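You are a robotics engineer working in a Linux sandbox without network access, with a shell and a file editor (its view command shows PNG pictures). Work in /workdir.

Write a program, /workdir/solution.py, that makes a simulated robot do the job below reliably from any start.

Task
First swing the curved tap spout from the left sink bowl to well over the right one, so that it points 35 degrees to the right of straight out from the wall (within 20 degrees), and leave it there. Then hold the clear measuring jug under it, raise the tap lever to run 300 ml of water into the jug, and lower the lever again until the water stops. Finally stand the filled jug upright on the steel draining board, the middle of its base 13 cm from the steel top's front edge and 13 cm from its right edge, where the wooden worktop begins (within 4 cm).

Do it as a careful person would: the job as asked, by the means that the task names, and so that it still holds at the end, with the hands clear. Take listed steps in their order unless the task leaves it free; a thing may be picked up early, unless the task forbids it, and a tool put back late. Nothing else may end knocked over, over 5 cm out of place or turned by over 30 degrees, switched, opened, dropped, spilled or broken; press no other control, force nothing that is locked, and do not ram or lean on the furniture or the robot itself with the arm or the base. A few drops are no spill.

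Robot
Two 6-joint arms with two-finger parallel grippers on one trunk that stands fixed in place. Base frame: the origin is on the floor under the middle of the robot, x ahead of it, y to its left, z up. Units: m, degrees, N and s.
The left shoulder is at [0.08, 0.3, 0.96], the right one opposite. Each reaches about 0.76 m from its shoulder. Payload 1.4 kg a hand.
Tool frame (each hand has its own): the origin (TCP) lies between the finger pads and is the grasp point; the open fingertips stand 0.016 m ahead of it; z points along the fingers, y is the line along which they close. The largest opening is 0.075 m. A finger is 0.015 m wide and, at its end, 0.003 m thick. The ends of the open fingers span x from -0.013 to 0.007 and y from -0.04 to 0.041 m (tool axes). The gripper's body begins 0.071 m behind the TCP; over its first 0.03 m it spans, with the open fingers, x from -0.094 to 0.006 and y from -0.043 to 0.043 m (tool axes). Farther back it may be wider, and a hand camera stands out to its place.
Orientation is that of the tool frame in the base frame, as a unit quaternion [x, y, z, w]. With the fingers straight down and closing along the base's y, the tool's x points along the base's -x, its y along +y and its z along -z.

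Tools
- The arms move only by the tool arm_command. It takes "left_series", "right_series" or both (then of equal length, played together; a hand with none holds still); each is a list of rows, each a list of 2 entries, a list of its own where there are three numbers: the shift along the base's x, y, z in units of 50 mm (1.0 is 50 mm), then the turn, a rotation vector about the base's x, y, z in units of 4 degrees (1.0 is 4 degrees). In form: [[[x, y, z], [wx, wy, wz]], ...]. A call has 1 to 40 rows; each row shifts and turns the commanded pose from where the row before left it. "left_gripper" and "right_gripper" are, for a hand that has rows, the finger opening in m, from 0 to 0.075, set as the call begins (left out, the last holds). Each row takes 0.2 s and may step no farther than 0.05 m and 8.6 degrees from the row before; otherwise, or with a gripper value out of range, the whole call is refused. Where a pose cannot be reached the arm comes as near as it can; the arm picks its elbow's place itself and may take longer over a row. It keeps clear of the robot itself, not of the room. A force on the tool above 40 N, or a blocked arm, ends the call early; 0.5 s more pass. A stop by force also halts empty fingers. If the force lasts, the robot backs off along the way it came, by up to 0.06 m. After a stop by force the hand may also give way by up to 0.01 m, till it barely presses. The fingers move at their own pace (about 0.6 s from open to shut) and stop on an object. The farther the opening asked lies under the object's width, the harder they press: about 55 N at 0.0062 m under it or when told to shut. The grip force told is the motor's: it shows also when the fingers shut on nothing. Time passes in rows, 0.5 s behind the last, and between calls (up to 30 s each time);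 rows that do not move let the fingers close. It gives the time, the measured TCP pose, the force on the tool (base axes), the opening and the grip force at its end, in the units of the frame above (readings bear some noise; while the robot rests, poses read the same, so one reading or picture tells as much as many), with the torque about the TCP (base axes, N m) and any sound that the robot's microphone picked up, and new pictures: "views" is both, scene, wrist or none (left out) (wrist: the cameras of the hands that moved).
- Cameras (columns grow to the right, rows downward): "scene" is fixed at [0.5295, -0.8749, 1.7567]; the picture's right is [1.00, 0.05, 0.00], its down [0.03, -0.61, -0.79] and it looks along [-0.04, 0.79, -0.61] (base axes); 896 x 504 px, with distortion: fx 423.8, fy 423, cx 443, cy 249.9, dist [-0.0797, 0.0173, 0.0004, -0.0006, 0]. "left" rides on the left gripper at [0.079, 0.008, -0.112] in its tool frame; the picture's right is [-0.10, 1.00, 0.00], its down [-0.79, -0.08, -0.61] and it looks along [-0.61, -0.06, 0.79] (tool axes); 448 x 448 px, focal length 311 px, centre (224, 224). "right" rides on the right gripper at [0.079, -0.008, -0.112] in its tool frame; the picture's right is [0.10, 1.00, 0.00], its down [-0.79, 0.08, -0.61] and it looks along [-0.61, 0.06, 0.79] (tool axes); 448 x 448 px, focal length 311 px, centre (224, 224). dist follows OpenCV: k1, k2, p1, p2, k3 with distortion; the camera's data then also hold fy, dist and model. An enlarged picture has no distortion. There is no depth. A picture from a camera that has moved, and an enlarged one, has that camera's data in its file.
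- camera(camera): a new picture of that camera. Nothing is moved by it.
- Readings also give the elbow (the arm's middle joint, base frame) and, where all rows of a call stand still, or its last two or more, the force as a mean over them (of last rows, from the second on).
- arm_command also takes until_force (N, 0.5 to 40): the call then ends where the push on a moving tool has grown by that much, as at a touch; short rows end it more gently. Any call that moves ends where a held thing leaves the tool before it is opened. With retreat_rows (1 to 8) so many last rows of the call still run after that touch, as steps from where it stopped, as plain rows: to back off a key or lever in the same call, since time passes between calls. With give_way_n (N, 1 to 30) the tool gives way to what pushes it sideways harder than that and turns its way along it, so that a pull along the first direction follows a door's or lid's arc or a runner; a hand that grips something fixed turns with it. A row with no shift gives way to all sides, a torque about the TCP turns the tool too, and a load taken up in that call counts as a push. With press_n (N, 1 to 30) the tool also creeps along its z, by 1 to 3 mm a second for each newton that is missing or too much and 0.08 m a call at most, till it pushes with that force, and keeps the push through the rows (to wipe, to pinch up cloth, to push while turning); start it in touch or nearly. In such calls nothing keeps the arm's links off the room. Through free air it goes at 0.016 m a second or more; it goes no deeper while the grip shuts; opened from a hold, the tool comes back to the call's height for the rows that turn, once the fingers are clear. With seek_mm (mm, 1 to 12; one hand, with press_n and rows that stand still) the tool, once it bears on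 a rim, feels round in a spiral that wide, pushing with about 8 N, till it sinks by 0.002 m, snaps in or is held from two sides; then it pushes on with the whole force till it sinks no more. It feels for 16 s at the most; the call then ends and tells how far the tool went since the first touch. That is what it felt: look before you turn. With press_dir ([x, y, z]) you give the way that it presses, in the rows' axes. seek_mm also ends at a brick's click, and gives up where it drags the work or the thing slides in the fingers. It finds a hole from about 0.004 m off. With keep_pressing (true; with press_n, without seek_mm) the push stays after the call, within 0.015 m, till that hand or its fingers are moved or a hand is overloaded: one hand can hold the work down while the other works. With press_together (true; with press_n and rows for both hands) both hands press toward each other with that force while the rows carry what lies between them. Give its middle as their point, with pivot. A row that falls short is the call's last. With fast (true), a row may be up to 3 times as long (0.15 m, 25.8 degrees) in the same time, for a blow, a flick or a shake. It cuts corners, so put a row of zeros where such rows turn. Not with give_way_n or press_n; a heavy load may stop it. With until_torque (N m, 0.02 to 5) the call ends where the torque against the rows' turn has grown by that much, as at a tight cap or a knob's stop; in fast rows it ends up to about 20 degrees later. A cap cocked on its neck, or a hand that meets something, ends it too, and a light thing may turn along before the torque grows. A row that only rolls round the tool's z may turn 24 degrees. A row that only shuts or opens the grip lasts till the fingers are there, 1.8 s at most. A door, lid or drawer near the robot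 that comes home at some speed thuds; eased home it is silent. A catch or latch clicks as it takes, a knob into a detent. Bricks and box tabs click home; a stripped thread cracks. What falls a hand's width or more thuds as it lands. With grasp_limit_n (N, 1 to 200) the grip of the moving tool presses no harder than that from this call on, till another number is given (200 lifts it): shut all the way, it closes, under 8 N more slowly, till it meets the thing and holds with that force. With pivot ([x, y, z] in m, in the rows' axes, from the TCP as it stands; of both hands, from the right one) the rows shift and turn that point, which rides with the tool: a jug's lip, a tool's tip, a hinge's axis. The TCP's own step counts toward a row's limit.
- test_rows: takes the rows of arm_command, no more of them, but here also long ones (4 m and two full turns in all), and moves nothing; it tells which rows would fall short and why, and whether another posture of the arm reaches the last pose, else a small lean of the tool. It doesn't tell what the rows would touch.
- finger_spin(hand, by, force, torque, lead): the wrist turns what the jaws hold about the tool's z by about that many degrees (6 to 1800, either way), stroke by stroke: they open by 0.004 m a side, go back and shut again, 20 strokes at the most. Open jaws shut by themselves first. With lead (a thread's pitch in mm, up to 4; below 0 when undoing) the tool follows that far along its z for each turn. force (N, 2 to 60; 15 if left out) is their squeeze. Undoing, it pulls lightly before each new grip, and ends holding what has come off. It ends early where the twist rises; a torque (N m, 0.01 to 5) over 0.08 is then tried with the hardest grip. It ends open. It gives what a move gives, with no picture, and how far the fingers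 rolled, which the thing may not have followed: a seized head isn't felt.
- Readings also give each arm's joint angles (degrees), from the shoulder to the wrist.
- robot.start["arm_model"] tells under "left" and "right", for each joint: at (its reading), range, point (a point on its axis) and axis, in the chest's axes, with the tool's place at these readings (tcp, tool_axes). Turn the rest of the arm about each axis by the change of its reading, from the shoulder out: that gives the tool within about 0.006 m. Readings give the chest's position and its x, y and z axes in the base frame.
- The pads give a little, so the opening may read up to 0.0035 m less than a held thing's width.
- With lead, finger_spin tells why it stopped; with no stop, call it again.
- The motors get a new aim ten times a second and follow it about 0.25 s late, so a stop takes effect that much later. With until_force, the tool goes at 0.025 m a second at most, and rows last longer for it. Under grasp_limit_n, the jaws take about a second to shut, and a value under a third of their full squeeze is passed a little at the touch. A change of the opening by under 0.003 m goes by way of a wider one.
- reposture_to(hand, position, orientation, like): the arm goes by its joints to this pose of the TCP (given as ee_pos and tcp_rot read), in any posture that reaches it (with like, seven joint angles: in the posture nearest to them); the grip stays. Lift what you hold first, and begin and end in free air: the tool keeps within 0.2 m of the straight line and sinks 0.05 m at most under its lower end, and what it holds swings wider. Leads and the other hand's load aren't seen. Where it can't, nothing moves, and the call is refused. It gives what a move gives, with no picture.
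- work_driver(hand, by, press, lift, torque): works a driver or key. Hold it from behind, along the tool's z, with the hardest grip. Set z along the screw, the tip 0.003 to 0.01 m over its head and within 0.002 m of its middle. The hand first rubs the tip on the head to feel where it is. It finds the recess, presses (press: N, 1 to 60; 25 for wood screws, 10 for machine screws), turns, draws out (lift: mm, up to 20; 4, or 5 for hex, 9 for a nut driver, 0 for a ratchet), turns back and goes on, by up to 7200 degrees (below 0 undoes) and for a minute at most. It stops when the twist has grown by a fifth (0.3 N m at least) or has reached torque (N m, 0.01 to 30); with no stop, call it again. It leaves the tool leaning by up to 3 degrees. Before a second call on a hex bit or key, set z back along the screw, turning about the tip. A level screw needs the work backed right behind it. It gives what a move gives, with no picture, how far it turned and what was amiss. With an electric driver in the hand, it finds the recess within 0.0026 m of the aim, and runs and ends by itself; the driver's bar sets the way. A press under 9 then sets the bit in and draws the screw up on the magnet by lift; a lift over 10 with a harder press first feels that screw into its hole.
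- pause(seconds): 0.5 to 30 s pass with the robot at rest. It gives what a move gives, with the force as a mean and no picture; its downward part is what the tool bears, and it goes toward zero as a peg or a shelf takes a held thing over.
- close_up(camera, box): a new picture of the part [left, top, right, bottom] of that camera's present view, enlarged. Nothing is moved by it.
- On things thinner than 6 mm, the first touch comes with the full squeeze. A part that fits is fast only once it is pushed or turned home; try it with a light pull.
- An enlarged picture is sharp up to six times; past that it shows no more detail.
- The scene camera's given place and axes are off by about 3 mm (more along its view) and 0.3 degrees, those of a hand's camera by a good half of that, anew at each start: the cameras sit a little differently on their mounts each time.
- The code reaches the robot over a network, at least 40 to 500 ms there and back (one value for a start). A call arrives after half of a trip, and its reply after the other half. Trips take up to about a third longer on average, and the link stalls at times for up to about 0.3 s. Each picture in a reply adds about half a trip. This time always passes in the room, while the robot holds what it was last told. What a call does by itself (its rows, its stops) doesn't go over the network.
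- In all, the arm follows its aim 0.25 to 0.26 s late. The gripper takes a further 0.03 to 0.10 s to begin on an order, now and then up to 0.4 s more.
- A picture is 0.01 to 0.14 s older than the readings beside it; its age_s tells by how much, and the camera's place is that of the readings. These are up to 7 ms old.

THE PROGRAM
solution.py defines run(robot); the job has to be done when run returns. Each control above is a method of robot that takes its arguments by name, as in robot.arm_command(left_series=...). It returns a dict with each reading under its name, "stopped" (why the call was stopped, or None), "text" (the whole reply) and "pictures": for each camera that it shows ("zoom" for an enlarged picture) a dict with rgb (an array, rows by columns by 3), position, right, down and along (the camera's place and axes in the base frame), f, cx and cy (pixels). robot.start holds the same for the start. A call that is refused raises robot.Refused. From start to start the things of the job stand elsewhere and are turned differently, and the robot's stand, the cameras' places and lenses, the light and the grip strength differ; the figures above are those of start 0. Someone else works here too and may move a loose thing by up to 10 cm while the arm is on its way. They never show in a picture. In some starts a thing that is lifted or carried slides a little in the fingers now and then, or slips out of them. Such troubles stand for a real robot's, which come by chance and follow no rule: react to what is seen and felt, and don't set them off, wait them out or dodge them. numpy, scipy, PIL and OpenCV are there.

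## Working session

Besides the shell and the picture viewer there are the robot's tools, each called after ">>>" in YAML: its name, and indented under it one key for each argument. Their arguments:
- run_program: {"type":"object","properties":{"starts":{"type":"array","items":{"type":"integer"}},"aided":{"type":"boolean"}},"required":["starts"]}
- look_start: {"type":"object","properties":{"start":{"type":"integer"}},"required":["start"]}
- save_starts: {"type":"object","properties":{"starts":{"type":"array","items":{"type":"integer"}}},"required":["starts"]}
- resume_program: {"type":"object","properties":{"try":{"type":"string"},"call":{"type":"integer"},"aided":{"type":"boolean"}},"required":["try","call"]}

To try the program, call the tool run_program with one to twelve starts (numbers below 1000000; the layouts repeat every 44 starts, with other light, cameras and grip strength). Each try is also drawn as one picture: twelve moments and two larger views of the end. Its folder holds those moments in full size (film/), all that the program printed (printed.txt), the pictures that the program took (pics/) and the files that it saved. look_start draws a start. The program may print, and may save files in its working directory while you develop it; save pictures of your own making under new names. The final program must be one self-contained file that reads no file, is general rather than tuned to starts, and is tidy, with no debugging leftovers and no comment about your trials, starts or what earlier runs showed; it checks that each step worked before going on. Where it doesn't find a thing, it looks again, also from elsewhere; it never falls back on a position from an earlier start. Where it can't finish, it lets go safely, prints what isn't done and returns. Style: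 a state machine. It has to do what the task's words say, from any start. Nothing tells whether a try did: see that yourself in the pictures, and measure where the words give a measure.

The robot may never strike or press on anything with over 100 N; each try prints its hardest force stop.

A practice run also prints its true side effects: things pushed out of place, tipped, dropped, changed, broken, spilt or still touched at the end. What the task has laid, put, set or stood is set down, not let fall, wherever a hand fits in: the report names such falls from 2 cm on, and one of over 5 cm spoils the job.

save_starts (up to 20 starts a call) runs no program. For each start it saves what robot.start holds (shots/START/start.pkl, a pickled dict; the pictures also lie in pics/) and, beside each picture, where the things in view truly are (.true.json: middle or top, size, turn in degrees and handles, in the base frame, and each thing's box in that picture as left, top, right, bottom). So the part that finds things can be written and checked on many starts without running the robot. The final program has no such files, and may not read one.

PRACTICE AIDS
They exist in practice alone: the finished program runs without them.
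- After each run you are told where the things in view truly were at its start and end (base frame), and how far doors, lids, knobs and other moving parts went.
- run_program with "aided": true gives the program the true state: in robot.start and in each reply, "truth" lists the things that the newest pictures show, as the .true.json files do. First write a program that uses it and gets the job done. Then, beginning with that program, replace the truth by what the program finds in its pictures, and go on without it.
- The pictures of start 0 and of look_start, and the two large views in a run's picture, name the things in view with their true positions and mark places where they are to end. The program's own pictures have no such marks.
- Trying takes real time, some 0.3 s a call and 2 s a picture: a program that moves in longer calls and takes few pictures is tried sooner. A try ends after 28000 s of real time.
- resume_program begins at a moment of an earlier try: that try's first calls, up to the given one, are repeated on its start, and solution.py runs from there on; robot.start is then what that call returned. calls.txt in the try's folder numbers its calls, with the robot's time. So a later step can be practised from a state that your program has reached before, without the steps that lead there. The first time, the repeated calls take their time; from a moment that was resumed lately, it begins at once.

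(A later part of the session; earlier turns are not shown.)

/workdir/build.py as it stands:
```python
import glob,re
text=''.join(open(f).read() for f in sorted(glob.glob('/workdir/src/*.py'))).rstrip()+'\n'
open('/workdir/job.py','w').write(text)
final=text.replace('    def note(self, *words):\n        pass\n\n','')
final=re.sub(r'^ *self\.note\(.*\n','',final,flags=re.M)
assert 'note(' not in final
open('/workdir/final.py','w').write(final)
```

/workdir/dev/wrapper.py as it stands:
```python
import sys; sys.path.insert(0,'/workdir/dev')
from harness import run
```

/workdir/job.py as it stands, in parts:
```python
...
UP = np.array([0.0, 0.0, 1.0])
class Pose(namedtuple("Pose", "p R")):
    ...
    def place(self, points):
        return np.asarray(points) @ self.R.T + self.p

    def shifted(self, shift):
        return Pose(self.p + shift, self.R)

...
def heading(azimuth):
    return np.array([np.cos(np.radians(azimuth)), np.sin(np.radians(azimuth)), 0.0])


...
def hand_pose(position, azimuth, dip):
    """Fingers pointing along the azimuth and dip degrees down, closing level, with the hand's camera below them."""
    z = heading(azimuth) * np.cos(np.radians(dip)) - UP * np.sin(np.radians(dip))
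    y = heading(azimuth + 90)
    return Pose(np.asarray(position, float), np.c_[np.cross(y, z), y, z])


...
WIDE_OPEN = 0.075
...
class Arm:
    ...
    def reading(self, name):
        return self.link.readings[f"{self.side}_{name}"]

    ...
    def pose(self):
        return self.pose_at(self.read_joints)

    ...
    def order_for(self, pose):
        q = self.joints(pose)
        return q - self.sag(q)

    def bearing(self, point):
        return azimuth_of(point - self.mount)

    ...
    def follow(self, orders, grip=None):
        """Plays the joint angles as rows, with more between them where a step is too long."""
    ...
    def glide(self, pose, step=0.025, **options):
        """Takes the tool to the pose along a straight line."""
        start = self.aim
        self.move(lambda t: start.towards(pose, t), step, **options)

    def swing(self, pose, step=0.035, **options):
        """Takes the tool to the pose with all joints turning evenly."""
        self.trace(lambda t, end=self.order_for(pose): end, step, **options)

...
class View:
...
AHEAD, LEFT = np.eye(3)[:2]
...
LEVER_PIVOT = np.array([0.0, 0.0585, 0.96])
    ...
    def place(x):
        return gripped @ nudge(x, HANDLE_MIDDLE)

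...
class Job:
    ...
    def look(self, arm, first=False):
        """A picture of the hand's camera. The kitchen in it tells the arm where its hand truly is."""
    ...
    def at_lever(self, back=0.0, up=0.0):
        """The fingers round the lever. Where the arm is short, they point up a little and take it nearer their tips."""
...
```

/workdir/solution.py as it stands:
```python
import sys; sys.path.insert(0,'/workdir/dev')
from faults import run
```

```bash
cd /workdir; cat dev/exp_tip.py; cat dev/exp_stretch.py; python3 - <<'E'
import pickle
s=pickle.load(open('shots/1/start.pkl','rb'))
m=s['arm_model']['left']
print(m)
E
```

```text
import sys; sys.path.insert(0,'/workdir/dev')
import harness
from harness import *
class X(Job):
    def seek_jug(s):
        a=s.tap_arm; P=s.link.robot
        def tr():
            a.view(); return ' '.join(f"{k[4:]} {v.get('now')}" for k,v in P.truth.items() if k.startswith('tap') and 'spout' not in k)
        for h,dip in (0.056,-15),(0.046,-15),(0.038,-14):
            pin=LEVER_PIVOT+h*UP; b=a.bearing(pin); g=hand_pose(pin,b,dip); g=g.shifted(-0.012*g.R[:,2])
            at=lambda back,up=0:g.shifted(-back*heading(b)+up*UP)
            if h==0.056: a.swing(at(.24,.08),grip=.05)
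            a.glide(at(.05,.005)); s.look(a); a.glide(g,0.012); s.look(a); a.settle(g); s.look(a)
            d=(1000*a.pose.inverse().place(pin)).round(1); a.set_grip(0)
            out=f'{h} {dip} pin {d} q3 {a.read_joints[2]:.1f} gap {a.gap} {tr()}'
            if a.gap>0.003:
                s.on_lever=a.aim
                for ang in 12,16,22:
                    s.turn_lever(ang,ang,ang); out+=f' | {ang}: {a.gap} {tr()}'; s.turn_lever(*LEVER_SHUT); out+=f' shut {a.gap} {tr()}'
            print(out.replace('mixer knob','k').replace('lever','L')); a.set_grip(0.05)
def run(robot): harness.run(robot,X)
import sys; sys.path.insert(0,'/workdir/dev')
import harness
from harness import *
class X(Job):
    def check_spout(s):
        a=s.tap_arm; R=s.link.robot.r
        def show(tag,r=None):
            if r is not None: s.link.readings=r; s.link.robot.read={k:v for k,v in r.items() if k.startswith(('left_','right_'))}
            q=np.array(a.reading('joint angles')); qq=np.array([q[0]*-1,q[1],q[3],q[4],90-q[5],q[6]])
            out=[]
            rj=a.read_joints; rj[1:4]=qq[1:4]
            pic=s.link.call('camera',camera='left')['pictures']['left']
            for db in 0,25,45,58:
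                t=rj+a.offsets; b=db-(t[2]-ELBOW_BEND); t[1:4]+=np.array([-.49,1,-.51])*b
                hand=chain(t)[0].shifted(a.mount); v=View(pic,hand@a.read_pose.inverse())
                for side in 1,-1: v.hide(hand.place((FINGER+[0,a.gap/2,0])*[1,side,1]))
                v.hide(hand.place(GRIPPER_FACE))
                P,ql=find_kitchen(v,hand.p,0.012,2,1); out.append((P.inverse()@hand,ql))
            T,ql=best_of(out); qt=joints_for(T.shifted(-a.mount))
            extra={k:v for k,v in (r or {}).items() if 'reach' in k or k=='stopped' and v}
            print(tag,'read',q[[1,3,4]],'true',qt[1:4].round(1),round(ql,2),'dist',round(np.hypot(*(T.p-a.mount)[:2]),3),'z',T.p[2].round(3),'F',a.reading('wrist_force'),str(extra)[:230])
        b=16; P=hand_pose((a.mount+0.69*heading(b))*[1,1,0]+1.05*UP,b,10)
        a.swing(P.shifted(-0.15*heading(b))); a.glide(P); show('fold')
        d=a.read_pose.place(-TCP_FROM_WRIST)-MOUNT['left']; d/=np.linalg.norm(d)
        row=lambda m:[(d*m/0.05).tolist(),[0,0,0]]
        for tag,rows in ('+20',[row(.001)]*20+[row(0)]*10),('+10',[row(.002)]*5+[row(0)]*20),('+30',[row(.01)]*3+[row(0)]*25),('+100',[row(.02)]*5+[row(0)]*25):
            show(tag,R.arm_command(left_series=rows)); show('  later',R.pause(seconds=1))
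        q=np.array(a.reading('joint angles')); bend=q[3]-ELBOW_BEND-1; q[[1,3,4]]+=np.array([.49,-1,.51])*bend
        rj=a.read_joints; rj[1:4]=q[[1,3,4]]; T=chain(rj)[0].shifted(MOUNT['left'])
        try:
            show('repost',R.reposture_to(hand='left',position=T.p.tolist(),orientation=Rotation.from_matrix(T.R).as_quat().tolist(),like=q.tolist())); show('  later',R.pause(seconds=1))
        except R.Refused as e: print('refused',e)
def run(robot): harness.run(robot,X)
{'at': [0.27, 4.97, 0.0, 86.89, 88.31, 89.55, -0.33], 'range': [[-148.0, 173.0], [-88.0, 118.0], [0.0, 0.0], [2.0, 175.0], [-88.0, 88.0], [2.0, 178.0], [-118.0, 118.0]], 'point': [[0.06, 0.3, -0.0409], [0.08, 0.2999, 0.0], [0.08, 0.2999, 0.0], [0.1029, 0.2998, 0.263], [0.3497, 0.2986, 0.315], [0.389, 0.2984, 0.2409], [0.3494, 0.2983, 0.2057]], 'axis': [[0.0, 0.0, -1.0], [0.0048, 1.0, 0.0], [0.0, 0.0, 0.0], [0.0048, 1.0, 0.0], [0.0048, 1.0, 0.0], [1.0, -0.0048, -0.003], [0.003, 0.0078, 1.0]], 'slides': [False, False, False, False, False, False, False], 'tcp': [0.305, 0.2978, 0.0749], 'tool_axes': [[-0.9999, 0.0106, 0.003], [0.0105, 0.9999, -0.0078], [-0.003, -0.0078, -1.0]]}
```

```bash
cd /workdir; for r in runs/042* runs/043*; do echo $r; cut -c1-330 $r/printed.txt; done; grep "turn_lever" runs/049_start46/log.txt | cut -c1-200; grep -h "> pin" runs/03[5-8]*/log.txt runs/04[0-9]*/log.txt | sed 's/.*\[//; s/\]//' | awk '{print $3}' | sort -n | tr '\n' ' '
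```

```text
runs/042_start1
fold read [56.9 39.9 11.5] true [42.6 65.4 -7.4] 0.38 dist 0.678 z 1.047 F [-8.5, -2.4, -0.4] {}
+20 read [72.9 17.3 28.5] true [50.9 57.2 -1.8] 0.2 dist 0.695 z 0.997 F [6.7, 2.2, -5.2] {'left hand out of reach, approached as far as the arm can': 'row 18 (row 18: the arm is stretched; short by 0.003 m and 0.0 degrees)'}
  later read [70.4 16.7 23.1] true [ 40.9  72.9 -11. ] 0.32 dist 0.666 z 1.019 F [4.4, 1.1, -1.5] {}
+10 read [67.5 17.2 21. ] true [ 41.3  70.9 -11. ] 0.36 dist 0.671 z 1.031 F [-4.5, -0.7, 1.3] {'left hand out of reach, approached as far as the arm can': 'row 2 (row 2: the arm is stretched; short by 0.003 m and 0.0 degrees)'}
  later read [70.6 16.7 23.1] true [43.4 69.  -9.4] 0.31 dist 0.675 z 1.017 F [3.2, 0.6, -2.8] {}
+30 read [70.6 16.7 23.1] true [43.4 69.1 -9.8] 0.32 dist 0.676 z 1.017 F [2.3, 0.6, -1.3] {'left hand out of reach, approached as far as the arm can': 'row 1 (row 1: the arm is stretched; short by 0.01 m and 0.0 degrees)'}
  later read [70.5 16.8 23.1] true [ 43.3  69.3 -10. ] 0.32 dist 0.675 z 1.018 F [2.2, 0.1, -1.7] {}
+100 read [70.5 16.8 23.1] true [43.2 68.9 -9.4] 0.32 dist 0.675 z 1.019 F [2.1, 0.7, -1.6] {'left hand out of reach, approached as far as the arm can': 'row 1 (row 1: the arm is stretched; short by 0.02 m and 0.0 degrees)'}
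  later read [70.4 16.8 23. ] true [43.8 68.2 -9.7] 0.32 dist 0.678 z 1.019 F [2.0, -0.2, -1.2] {}
repost read [71.  17.7 23.3] true [ 42.7  71.8 -11.5] 0.32 dist 0.671 z 1.01 F [-4.3, 0.2, -2.3] {}
  later read [70.3 16.5 22.8] true [ 42.   70.3 -10.3] 0.34 dist 0.672 z 1.025 F [2.4, 0.7, 0.2] {}
Not done: swinging the spout over the right bowl; running 300 ml into the jug (it holds 0 ml); standing the jug at its place on the board.
runs/043_start1
Can't go on: recover was tried too often.
Not done: running 300 ml into the jug (it holds 0 ml); standing the jug at its place on the board.
runs/043_start89
0.056 -15 pin [ 3.8 -0.8 20.9] q3 41.8 gap 0.0 L 4.0 k -9.9
0.046 -15 pin [ 0.7  2.4 22.2] q3 41.7 gap 0.0 L 4.0 k -9.9
0.038 -14 pin [-0.1  0.9 24.1] q3 41.1 gap 0.0 L 4.0 k -9.9
Not done: running 300 ml into the jug (it holds 0 ml); shutting the tap; standing the jug at its place on the board.
#63 t=130.1 fill/turn_lever l at=[0.007 0.074 1.015] err=[ 0 -1 10] dq=[-0.5 -0.5 -0.1  0.4] F=[6.0, -1.5, 1.2] gap=0.009  
#64 t=132.1 fill/turn_lever l at=[0.007 0.054 1.017] err=[ 0  0 10] dq=[-0.2 -0.9  0.3  0.2] F=[-10.8, 1.6, -0.1] gap=0.0091  
#68 t=141.4 fill/turn_lever l at=[0.006 0.054 1.018] err=[ 0 -1 10] dq=[-0.6  0.1 -0.9  0.1] F=[-1.6, 0.4, 2.0] gap=0.0091  
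#72 t=149.1 fill/turn_lever l at=[0.007 0.053 1.018] err=[ 0 -2 10] dq=[-0.3 -0.7 -0.2  0.2] F=[13.2, -2.6, 2.4] gap=0.009  
#76 t=154.5 leave_lever/turn_lever l at=[0.007 0.054 1.018] err=[ 0  0 10] dq=[-0.3 -0.6 -0.3  0.4] F=[6.9, -1.7, 2.2] gap=0.009  
-6. -6. -5.9 -5.9 -5.7 -5.6 -5.6 -5.6 -5.5 -5.4 -5.4 -5.3 -5.2 -5.2 -5.1 -5.1 -5.1 -5.1 -5. -5. -5. -4.9 -4.9 -4.8 -4.7 -4.7 -4.3 -4.3 -4.1 0.2 16.7 16.9 
```

```bash
cd /workdir; cat > dev/exp_push.py <<'E'
import sys; sys.path.insert(0,'/workdir/dev')
import harness
from harness import *
class X(Job):
    def seek_jug(s):
        a=s.tap_arm; P=s.link.robot
        def tr():
            s.look(a); return ' '.join(f"{k[4:]} {v.get('now')}" for k,v in P.truth.items() if k.startswith('tap') and 'spout' not in k).replace('mixer knob','k').replace('lever','L')
        h=0.056; pin=LEVER_PIVOT+h*UP; b=a.bearing(pin)
        def push(side,d,yaw):   # side +1: right finger pushes to the left
            g=hand_pose(0*UP,b+side*yaw,-12); return g.shifted(pin+side*(d-0.0038)*LEFT+0.012*heading(b)-g.place([0,-side*0.0375,0.016]))
        def tip(side): return (1000*(a.pose.place([0.0,-side*0.0375,0.016])-pin)).round(1)
        mid=push(1,-0.0337,0)
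        a.swing(s.at_lever(.24,.08),grip=WIDE_OPEN); a.glide(s.at_lever(.07,.01)); s.look(a); a.glide(mid,0.012); print('mid',tr(),tip(1),tip(-1))
        def go(*poses):
            try: a.follow([a.order_for(p) for p in poses])
            except Stopped: print('stopped')
        for d in 0.008,0.014,0.02,0.026,0.02,0.014:
            go(push(1,-0.008,10),push(1,-0.008,10)); o=f'before {tr()} {tip(1)}'
            go(push(1,d/2,10),push(1,d,10),push(1,d,10)); o+=f' | d {d} {tr()} {tip(1)} F {a.reading("wrist_force")}'
            go(push(1,0,10),push(-1,-0.03,6),push(-1,-0.01,6),push(-1,0.005,6),push(-1,0.015,6),push(-1,0.015,6)); o+=f' | shut {tr()} {tip(-1)} F {a.reading("wrist_force")}'
            print(o)
def run(robot): harness.run(robot,X)
E
sed 's/from harness/from exp_push/' dev/wrapper.py > solution.py
```

```text
(no output)
```

>>> run_program:
  starts: [1]
  aided: true

```text
start 1: the program ran to its end; ended at 89 s after 57 calls; force stops 0; side effects: spout is still touched; picture: runs/050_start1/film.png
truly, at the start (base frame, m): tap spout middle [0.753, 0.364, 1.173], turned to -45.0 degrees (shut 35.0, open -45.0); measuring jug middle [0.469, -0.202, 0.969], turned 77.0 degrees; steel draining board top [0.515, -0.17, 0.897], turned -90.0 degrees; power button middle [0.331, -0.363, 0.79], slid to -0.0 (shut 0.0, open 0.002)
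truly, at the end (base frame, m): tap spout middle [0.747, 0.299, 1.173], turned to 33.7 degrees (shut 35.0, open -45.0); measuring jug middle [0.469, -0.202, 0.969], turned 77.0 degrees; steel draining board top [0.515, -0.17, 0.897], turned -90.0 degrees; tap lever middle [0.79, 0.387, 1.007], turned to 0.7 degrees (shut 0.0, open 32.0); tap mixer knob middle [0.79, 0.393, 0.96], turned to -0.1 degrees (shut 0.0, open 60.0); dish soap bottle middle [0.895, 0.324, 0.984], turned -52.0 degrees; bottle cap middle [0.895, 0.324, 1.064], turned -52.0 degrees; dish soap bottle middle [0.863, 0.264, 0.987], turned -43.0 degrees; bottle cap middle [0.863, 0.264, 1.07], turned -43.0 degrees; scouring sponge middle [0.857, -0.047, 0.924]
truly, parts that move: tap spout turns from 35 (shut) to -45 (open) degrees: -45 at the start, -45 to 33.9 on the way, 33.7 at the end; power button slides from 0 (shut) to 2 (open) mm: -0 at the start, -0 to -0 on the way, -0 at the end; tap lever turns from 0 (shut) to 32 (open) degrees: 0 at the start, 0 to 0.7 on the way, 0.7 at the end; tap mixer knob turns from 0 (shut) to 60 (open) degrees: 0 at the start, -0.2 to 0.3 on the way, -0.1 at the end
mid L 0.0 k 0.0 [  3.3 -37.8   7.5] [-5.4 36.7  7.8]
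before L 0.0 k -0.0 [ 2.9 -6.6  8.4] | d 0.008 L 0.0 k 0.0 [ 2.7 -4.6  8.6] F [-3.8, -1.5, 1.0] | shut L 0.0 k 0.0 [-4.8 29.1  6.3] F [-3.1, 4.3, 0.7]
stopped
before L 0.0 k 0.0 [  3.1 -18.9   6.5] | d 0.014 L 0.1 k 0.1 [ 2.7 -4.6  7. ] F [-4.4, -1.8, 1.4] | shut L 0.1 k 0.1 [-4.5 28.9  6.6] F [-0.1, 0.4, 0.1]
before L 0.1 k 0.1 [  3.3 -11.2   5.8] | d 0.02 L 0.1 k 0.2 [ 2.3 -4.3  5.2] F [-5.2, -2.6, 0.2] | shut L 0.1 k 0.3 [-5.3 28.8  3.2] F [-5.0, 3.7, 0.6]
before L 0.1 k 0.3 [  3.  -19.7   3.7] | d 0.026 L 0.5 k -0.2 [ 2.7 -3.9  4.2] F [-0.5, -2.6, 0.0] | shut L 0.5 k -0.2 [-3.8 28.9  3.1] F [-2.1, 3.3, 0.3]
before L 0.5 k -0.2 [  4.5 -21.6  -0.7] | d 0.02 L 0.7 k -0.1 [ 2.3 -4.2 -0.6] F [-3.0, -1.5, -0.1] | shut L 0.7 k -0.1 [-3.4 28.9  2.3] F [-1.0, 4.6, -0.2]
before L 0.7 k -0.1 [  3.7 -20.5  -1.2] | d 0.014 L 0.7 k -0.1 [ 2.  -4.3  0.3] F [-4.6, -1.7, -0.4] | shut L 0.7 k -0.1 [-4.9 29.   1.4] F [-2.9, 3.7, 1.2]
Not done: running 300 ml into the jug; standing the jug at its place on the board. Water seen in the jug: 0 ml.
```

```bash
cd /workdir; cp final.py solution.py; grep -n "grip_lever\|leave_lever\|turn_lever\|pin" runs/049_start49/log.txt | cut -c1-330; python3 sm.py 044 045 040 | grep STOP
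```

```text
59:#35 t=80.9 grip_lever/swing l at=[-0.232  0.108  1.095] err=[-3 -1 -1] dq=[-0.4  0.7 -0.2 -0.2] F=[-5.5, 1.1, -0.7] gap=0.0499  
60:#36 t=83.1 grip_lever/glide l at=[-0.155  0.091  1.054] err=[-4 -1 -2] dq=[-0.6  0.8  0.3 -0.1] F=[-6.7, 1.1, 0.9] gap=0.0499  
61:#37 grip_lever/look/view camera TRUE jug [-0.124 -0.088] yaw -154.0 tilt 2 foot 0.91 spout 35.1 lever 0.0 mixer knob 0.0
63:#38 t=85.9 grip_lever/glide l at=[-0.066  0.072  1.032] err=[-2 -1  6] dq=[-0.8  0.4  0.  -0.1] F=[-6.2, 0.6, -0.3] gap=0.0499  
64:#39 grip_lever/look/view camera TRUE jug [-0.124 -0.088] yaw -154.0 tilt 2 foot 0.91 spout 35.1 lever 0.0 mixer knob 0.0
66:#40 t=91.6 grip_lever/glide l at=[0.004 0.056 1.024] err=[-1 -2  9] dq=[-0.7 -0.   0.1 -0.2] F=[-10.5, 2.2, -0.2] gap=0.0499  
67:#41 grip_lever/look/view camera TRUE jug [-0.124 -0.088] yaw -154.0 tilt 2 foot 0.91 spout 35.1 lever 0.0 mixer knob 0.0
69:#42 t=93.2 grip_lever/settle l at=[0.005 0.057 1.016] err=[-1 -2  9] dq=[-0.7 -0.4  0.7 -0.8] F=[8.1, -1.8, 1.6] gap=0.0499  
70:     > pin [ 0.6  0.4 -4.8]
71:#43 t=94.9 grip_lever/set_grip l at=[0.005 0.059 1.016] err=[-1  0  9] dq=[-0.6 -0.4  0.7 -0.2] F=[-3.9, 0.6, 1.1] gap=0.0086  
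72:#44 t=96.6 fill/turn_lever l at=[0.007 0.077 1.014] err=[ 1  0 10] dq=[-0.2 -0.8 -0.3  0.1] F=[4.9, -1.5, 1.6] gap=0.0086  
73:#45 t=98.5 fill/turn_lever l at=[0.006 0.057 1.016] err=[0 0 9] dq=[-0.6  0.2 -0.8  0.1] F=[8.1, -3.4, 2.1] gap=0.0089  
81:#49 t=107.7 fill/turn_lever l at=[0.006 0.056 1.016] err=[0 0 9] dq=[-0.5 -0.2 -0.1  0.1] F=[1.1, -0.3, 1.2] gap=0.0089  
89:#53 t=115.4 fill/turn_lever l at=[0.007 0.057 1.017] err=[1 0 9] dq=[ 0.1 -1.6  0.7  0.1] F=[13.8, -4.5, 3.3] gap=0.0087  
97:#57 t=122.0 fill/turn_lever l at=[0.006 0.056 1.016] err=[ 0 -1  9] dq=[-0.1 -1.1  0.4  0.2] F=[0.5, -0.5, 1.7] gap=0.0087  
105:#61 t=127.4 leave_lever/turn_lever l at=[0.007 0.057 1.016] err=[1 0 9] dq=[ 0.2 -1.5  0.5  0.6] F=[6.6, -1.5, 3.2] gap=0.0087  
106:#62 t=129.5 leave_lever/set_grip l at=[0.007 0.057 1.016] err=[1 1 9] dq=[ 0.  -1.4  0.5  0.8] F=[0.7, -0.8, -1.1] gap=0.0505  {'left hand out of reach, approached as far as the arm can': 'row 1 (row 1: the arm is stretched; short by 0.0 m and 3.0 degrees)'}
107:#63 t=130.8 leave_lever/set_grip l at=[0.007 0.057 1.016] err=[0 0 0] dq=[-0.  0.  0.  0.] F=[1.4, -0.7, 0.0] gap=0.0505  
108:#64 t=136.4 leave_lever/glide l at=[-0.063  0.072  1.007] err=[  1  -1 -19] dq=[ 1.6  0.6 -1.   0.2] F=[9.3, -2.3, -1.9] gap=0.0505  
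109:#65 t=139.9 leave_lever/glide l at=[-0.226  0.108  1.086] err=[  4  -1 -10] dq=[ 1.6  0.9 -2.6  0.2] F=[5.0, -0.9, 0.6] gap=0.0505  
110:#66 leave_lever/see_water pause 
111:#67 leave_lever/see_water/view camera TRUE jug [-0.132 -0.094] yaw -154.0 tilt 8 foot 0.872 spout 35.1 lever -0.0 mixer knob -1.5
113:#68 leave_lever/see_water/view close_up TRUE jug [-0.132 -0.094] yaw -154.0 tilt 8 foot 0.872 spout 35.1 lever -0.0 mixer knob -1.5
116:#69 t=148.0 leave_lever/swing l at=[-0.407  0.279  1.152] err=[  2  -1 -14] dq=[-0.8  3.9 -2.8 -0.2] F=[1.3, -1.8, -1.3] gap=0.0505  
      #142 leave_lever STOP out of reach, approached as far as the arm can': 'row 1 (row
      #105 leave_lever STOP out of reach, approached as far as the arm can': 'row 1 (row
```

```bash
cd /workdir; python3 build.py; cp final.py solution.py; cp final.py dev/final_051.py; diff dev/final_046.py solution.py; awk 'length>120' solution.py | wc -l; grep -n "open(\|import \|note(" solution.py; python3 -m pyflakes solution.py 2>&1 | head
```

```text
704c704
<     for _ in range(3):
---
>     for _ in range(8):
1188,1189c1188
<             self.see_held_jug()
<             if not self.well_held:
---
>             if not (self.see_held_jug() and self.well_held):
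0
2:from collections import Counter, namedtuple
3:from itertools import pairwise, product
5:import cv2
6:import numpy as np
7:from scipy.ndimage import gaussian_filter1d, maximum_filter1d
8:from scipy.spatial.transform import Rotation
python3.13: No module named pyflakes
```

>>> run_program:
  starts: [236,237,238,239,240,241,242,243,244,245,246]

```text
start 236: the program ran to its end; ended at 234 s after 105 calls; force stops 0; side effects: none; picture: runs/051_start236/film.png
truly, at the start (base frame, m): tap spout middle [0.753, 0.164, 1.173], turned to -45.0 degrees (shut 35.0, open -45.0); measuring jug middle [0.6, -0.46, 0.969], turned -8.0 degrees; steel draining board top [0.515, -0.37, 0.897], turned -90.0 degrees; power button middle [0.331, -0.564, 0.79], slid to -0.0 (shut 0.0, open 0.002); tap mixer knob middle [0.79, 0.193, 0.96], turned to 0.0 degrees (shut 0.0, open 60.0); tap lever middle [0.79, 0.187, 1.007], turned to 0.0 degrees (shut 0.0, open 32.0); wire drying rack middle [0.675, 0.653, 0.907], turned -90.0 degrees; left sink door middle [0.344, 0.416, 0.503], turned to 0.0 degrees (shut 0.0, open 105.0); dish soap bottle middle [0.895, 0.124, 0.984], turned -52.0 degrees; dish soap bottle middle [0.863, 0.064, 0.987], turned -43.0 degrees
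truly, at the end (base frame, m): tap spout middle [0.747, 0.099, 1.173], turned to 33.9 degrees (shut 35.0, open -45.0); measuring jug middle [0.426, -0.415, 0.969], turned 142.0 degrees; steel draining board top [0.515, -0.37, 0.897], turned -90.0 degrees
truly, parts that move: tap spout turns from 35 (shut) to -45 (open) degrees: -45 at the start, -45 to 33.9 on the way, 33.9 at the end; power button slides from 0 (shut) to 2 (open) mm: -0 at the start, -0 to -0 on the way, -0 at the end; tap mixer knob turns from 0 (shut) to 60 (open) degrees: 0 at the start, -1.6 to 0 on the way, -1.6 at the end; tap lever turns from 0 (shut) to 32 (open) degrees: 0 at the start, 0 to 18.7 on the way, -0 at the end; left sink door turns from 0 (shut) to 105 (open) degrees: 0 at the start, 0 to 0 on the way, 0 at the end
Done. Water seen in the jug: 302 ml.

start 237: the program ran to its end; ended at 182 s after 78 calls; force stops 0; side effects: none; picture: runs/051_start237/film.png
truly, at the start (base frame, m): tap spout middle [0.753, 0.164, 1.173], turned to -45.0 degrees (shut 35.0, open -45.0); measuring jug middle [0.545, -0.418, 0.969], turned 180.0 degrees; steel draining board top [0.515, -0.37, 0.897], turned -90.0 degrees; power button middle [0.331, -0.564, 0.79], slid to -0.0 (shut 0.0, open 0.002)
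truly, at the end (base frame, m): tap spout middle [0.747, 0.098, 1.173], turned to 34.8 degrees (shut 35.0, open -45.0); measuring jug middle [0.425, -0.416, 0.969], turned 140.0 degrees; steel draining board top [0.515, -0.37, 0.897], turned -90.0 degrees
truly, parts that move: tap spout turns from 35 (shut) to -45 (open) degrees: -45 at the start, -45 to 34.8 on the way, 34.8 at the end; power button slides from 0 (shut) to 2 (open) mm: -0 at the start, -0 to -0 on the way, -0 at the end; tap lever turns from 0 (shut) to 32 (open) degrees: 0 at the start, 0 to 19 on the way, -0 at the end; tap mixer knob turns from 0 (shut) to 60 (open) degrees: 0 at the start, -1 to 0 on the way, -0.7 at the end
Done. Water seen in the jug: 304 ml.

start 238: the program ran to its end; ended at 194 s after 75 calls; force stops 0; side effects: none; picture: runs/051_start238/film.png
truly, at the start (base frame, m): tap spout middle [0.753, 0.164, 1.173], turned to -45.0 degrees (shut 35.0, open -45.0); measuring jug middle [0.447, -0.399, 0.969], turned -169.0 degrees; steel draining board top [0.515, -0.37, 0.897], turned -90.0 degrees; power button middle [0.331, -0.564, 0.79], slid to -0.0 (shut 0.0, open 0.002)
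truly, at the end (base frame, m): tap spout middle [0.748, 0.098, 1.173], turned to 35.1 degrees (shut 35.0, open -45.0); measuring jug middle [0.426, -0.413, 0.969], turned 140.0 degrees; steel draining board top [0.515, -0.37, 0.897], turned -90.0 degrees
truly, parts that move: tap spout turns from 35 (shut) to -45 (open) degrees: -45 at the start, -45 to 35.1 on the way, 35.1 at the end; power button slides from 0 (shut) to 2 (open) mm: -0 at the start, -0 to -0 on the way, -0 at the end; tap lever turns from 0 (shut) to 32 (open) degrees: 0 at the start, 0 to 18.7 on the way, -0 at the end; tap mixer knob turns from 0 (shut) to 60 (open) degrees: 0 at the start, -1.7 to 0 on the way, -1.7 at the end
Done. Water seen in the jug: 300 ml.

start 239: the program ran to its end; ended at 224 s after 105 calls; force stops 0; side effects: none; picture: runs/051_start239/film.png
truly, at the start (base frame, m): tap spout middle [0.753, 0.264, 1.173], turned to -45.0 degrees (shut 35.0, open -45.0); measuring jug middle [0.489, -0.384, 0.969], turned -17.0 degrees; steel draining board top [0.515, -0.27, 0.897], turned -90.0 degrees; power button middle [0.331, -0.463, 0.79], slid to -0.0 (shut 0.0, open 0.002); tumbler middle [0.52, -0.71, 0.946], turned -90.0 degrees
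truly, at the end (base frame, m): tap spout middle [0.748, 0.198, 1.173], turned to 34.9 degrees (shut 35.0, open -45.0); measuring jug middle [0.426, -0.32, 0.969], turned 154.0 degrees; steel draining board top [0.515, -0.27, 0.897], turned -90.0 degrees; tap lever middle [0.79, 0.287, 1.007], turned to -0.0 degrees (shut 0.0, open 32.0)
truly, parts that move: tap spout turns from 35 (shut) to -45 (open) degrees: -45 at the start, -45 to 34.9 on the way, 34.9 at the end; power button slides from 0 (shut) to 2 (open) mm: -0 at the start, -0 to -0 on the way, -0 at the end; tap lever turns from 0 (shut) to 32 (open) degrees: 0 at the start, 0 to 18.2 on the way, -0 at the end; tap mixer knob turns from 0 (shut) to 60 (open) degrees: 0 at the start, -0.6 to 0.2 on the way, -0.5 at the end
Done. Water seen in the jug: 293 ml.

start 240: the program ran to its end; ended at 175 s after 76 calls; force stops 0; side effects: none; picture: runs/051_start240/film.png
truly, at the start (base frame, m): tap spout middle [0.753, 0.164, 1.173], turned to -45.0 degrees (shut 35.0, open -45.0); measuring jug middle [0.505, -0.315, 0.969], turned -140.0 degrees; steel draining board top [0.515, -0.37, 0.897], turned -90.0 degrees; power button middle [0.331, -0.564, 0.79], slid to -0.0 (shut 0.0, open 0.002)
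truly, at the end (base frame, m): tap spout middle [0.747, 0.098, 1.173], turned to 34.5 degrees (shut 35.0, open -45.0); measuring jug middle [0.428, -0.411, 0.969], turned 139.0 degrees
truly, parts that move: tap spout turns from 35 (shut) to -45 (open) degrees: -45 at the start, -45 to 34.5 on the way, 34.5 at the end; power button slides from 0 (shut) to 2 (open) mm: -0 at the start, -0 to -0 on the way, -0 at the end; tap lever turns from 0 (shut) to 32 (open) degrees: 0 at the start, 0 to 18.6 on the way, -0 at the end; tap mixer knob turns from 0 (shut) to 60 (open) degrees: 0 at the start, -1.4 to 0.1 on the way, -1.4 at the end
Done. Water seen in the jug: 294 ml.

start 241: the program ran to its end; ended at 260 s after 114 calls; force stops 0; side effects: none; picture: runs/051_start241/film.png
truly, at the start (base frame, m): tap spout middle [0.753, 0.164, 1.173], turned to -45.0 degrees (shut 35.0, open -45.0); measuring jug middle [0.613, -0.486, 0.971], turned -8.0 degrees; steel draining board top [0.515, -0.37, 0.897], turned -90.0 degrees; power button middle [0.331, -0.564, 0.79], slid to -0.0 (shut 0.0, open 0.002)
truly, at the end (base frame, m): tap spout middle [0.747, 0.099, 1.173], turned to 33.8 degrees (shut 35.0, open -45.0); measuring jug middle [0.424, -0.411, 0.969], turned 138.0 degrees; steel draining board top [0.515, -0.37, 0.897], turned -90.0 degrees
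truly, parts that move: tap spout turns from 35 (shut) to -45 (open) degrees: -45 at the start, -45 to 33.8 on the way, 33.8 at the end; power button slides from 0 (shut) to 2 (open) mm: -0 at the start, -0 to -0 on the way, -0 at the end; tap lever turns from 0 (shut) to 32 (open) degrees: 0 at the start, 0 to 18.9 on the way, -0 at the end; tap mixer knob turns from 0 (shut) to 60 (open) degrees: 0 at the start, -2.5 to 0 on the way, -2.4 at the end; soap pump slides from 0 (shut) to 16 (open) mm: -0 at the start, -0 to -0 on the way, -0 at the end
Done. Water seen in the jug: 301 ml.

start 242: the program ran to its end; ended at 246 s after 106 calls; force stops 0; side effects: none; picture: runs/051_start242/film.png
truly, at the start (base frame, m): tap spout middle [0.753, 0.264, 1.173], turned to -45.0 degrees (shut 35.0, open -45.0); measuring jug middle [0.531, -0.181, 0.969], turned 32.0 degrees; steel draining board top [0.515, -0.27, 0.897], turned -90.0 degrees; power button middle [0.331, -0.463, 0.79], slid to -0.0 (shut 0.0, open 0.002); tumbler middle [0.52, -0.71, 0.946], turned -90.0 degrees
truly, at the end (base frame, m): tap spout middle [0.748, 0.197, 1.173], turned to 36.1 degrees (shut 35.0, open -45.0); measuring jug middle [0.422, -0.314, 0.969], turned 154.0 degrees; steel draining board top [0.515, -0.27, 0.897], turned -90.0 degrees; tap lever middle [0.791, 0.287, 1.007], turned to -0.0 degrees (shut 0.0, open 32.0)
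truly, parts that move: tap spout turns from 35 (shut) to -45 (open) degrees: -45 at the start, -45 to 36.1 on the way, 36.1 at the end; power button slides from 0 (shut) to 2 (open) mm: -0 at the start, -0 to -0 on the way, -0 at the end; tap lever turns from 0 (shut) to 32 (open) degrees: 0 at the start, 0 to 19.1 on the way, -0 at the end; tap mixer knob turns from 0 (shut) to 60 (open) degrees: 0 at the start, -1.1 to 0.1 on the way, -1 at the end
Done. Water seen in the jug: 301 ml.

start 243: the program ran to its end; ended at 227 s after 95 calls; force stops 0; side effects: none; picture: runs/051_start243/film.png
truly, at the start (base frame, m): tap spout middle [0.753, 0.364, 1.173], turned to -45.0 degrees (shut 35.0, open -45.0); measuring jug middle [0.572, -0.264, 0.969], turned -95.0 degrees; steel draining board top [0.515, -0.17, 0.897], turned -90.0 degrees; power button middle [0.331, -0.363, 0.79], slid to -0.0 (shut 0.0, open 0.002)
truly, at the end (base frame, m): tap spout middle [0.747, 0.299, 1.173], turned to 33.8 degrees (shut 35.0, open -45.0); measuring jug middle [0.423, -0.221, 0.969], turned 169.0 degrees; steel draining board top [0.515, -0.17, 0.897], turned -90.0 degrees; tap lever middle [0.791, 0.387, 1.007], turned to -0.0 degrees (shut 0.0, open 32.0)
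truly, parts that move: tap spout turns from 35 (shut) to -45 (open) degrees: -45 at the start, -45 to 33.8 on the way, 33.8 at the end; power button slides from 0 (shut) to 2 (open) mm: -0 at the start, -0 to -0 on the way, -0 at the end; tap lever turns from 0 (shut) to 32 (open) degrees: 0 at the start, 0 to 19.4 on the way, -0 at the end; tap mixer knob turns from 0 (shut) to 60 (open) degrees: 0 at the start, -1 to 0 on the way, -1 at the end
Done. Water seen in the jug: 302 ml.

start 244: the program ran to its end; ended at 226 s after 92 calls; force stops 0; side effects: none; picture: runs/051_start244/film.png
truly, at the start (base frame, m): tap spout middle [0.753, 0.164, 1.173], turned to -45.0 degrees (shut 35.0, open -45.0); measuring jug middle [0.553, -0.342, 0.969], turned 75.0 degrees; steel draining board top [0.515, -0.37, 0.897], turned -90.0 degrees; power button middle [0.331, -0.564, 0.79], slid to -0.0 (shut 0.0, open 0.002)
truly, at the end (base frame, m): tap spout middle [0.748, 0.098, 1.173], turned to 35.1 degrees (shut 35.0, open -45.0); measuring jug middle [0.427, -0.413, 0.969], turned 140.0 degrees; steel draining board top [0.515, -0.37, 0.897], turned -90.0 degrees
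truly, parts that move: tap spout turns from 35 (shut) to -45 (open) degrees: -45 at the start, -45 to 35.1 on the way, 35.1 at the end; power button slides from 0 (shut) to 2 (open) mm: -0 at the start, -0 to -0 on the way, -0 at the end; tap lever turns from 0 (shut) to 32 (open) degrees: 0 at the start, 0 to 17.8 on the way, -0 at the end; tap mixer knob turns from 0 (shut) to 60 (open) degrees: 0 at the start, -1.4 to 0 on the way, -1 at the end
Done. Water seen in the jug: 296 ml.

start 245: the program ran to its end; ended at 233 s after 104 calls; force stops 0; side effects: none; picture: runs/051_start245/film.png
truly, at the start (base frame, m): tap spout middle [0.753, 0.164, 1.173], turned to -45.0 degrees (shut 35.0, open -45.0); measuring jug middle [0.417, -0.443, 0.969], turned -11.0 degrees; steel draining board top [0.515, -0.37, 0.897], turned -90.0 degrees; power button middle [0.331, -0.564, 0.79], slid to -0.0 (shut 0.0, open 0.002)
truly, at the end (base frame, m): tap spout middle [0.747, 0.098, 1.173], turned to 34.8 degrees (shut 35.0, open -45.0); measuring jug middle [0.424, -0.412, 0.969], turned 140.0 degrees
truly, parts that move: tap spout turns from 35 (shut) to -45 (open) degrees: -45 at the start, -45 to 34.8 on the way, 34.8 at the end; power button slides from 0 (shut) to 2 (open) mm: -0 at the start, -0 to -0 on the way, -0 at the end; tap lever turns from 0 (shut) to 32 (open) degrees: 0 at the start, 0 to 18.3 on the way, -0 at the end; tap mixer knob turns from 0 (shut) to 60 (open) degrees: 0 at the start, -1.7 to 0 on the way, -1.6 at the end
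Done. Water seen in the jug: 296 ml.

start 246: the program ran to its end; ended at 210 s after 96 calls; force stops 0; side effects: none; picture: runs/051_start246/film.png
truly, at the start (base frame, m): tap spout middle [0.753, 0.164, 1.173], turned to -45.0 degrees (shut 35.0, open -45.0); measuring jug middle [0.578, -0.312, 0.969], turned 75.0 degrees; steel draining board top [0.515, -0.37, 0.897], turned -90.0 degrees; power button middle [0.331, -0.564, 0.79], slid to -0.0 (shut 0.0, open 0.002)
truly, at the end (base frame, m): tap spout middle [0.748, 0.097, 1.173], turned to 35.9 degrees (shut 35.0, open -45.0); measuring jug middle [0.428, -0.409, 0.969], turned 140.0 degrees; steel draining board top [0.515, -0.37, 0.897], turned -90.0 degrees
truly, parts that move: tap spout turns from 35 (shut) to -45 (open) degrees: -45 at the start, -45 to 35.9 on the way, 35.9 at the end; power button slides from 0 (shut) to 2 (open) mm: -0 at the start, -0 to -0 on the way, -0 at the end; tap lever turns from 0 (shut) to 32 (open) degrees: 0 at the start, 0 to 18.8 on the way, -0 at the end; tap mixer knob turns from 0 (shut) to 60 (open) degrees: 0 at the start, -2 to 0.1 on the way, -2 at the end
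Done. Water seen in the jug: 295 ml.
```

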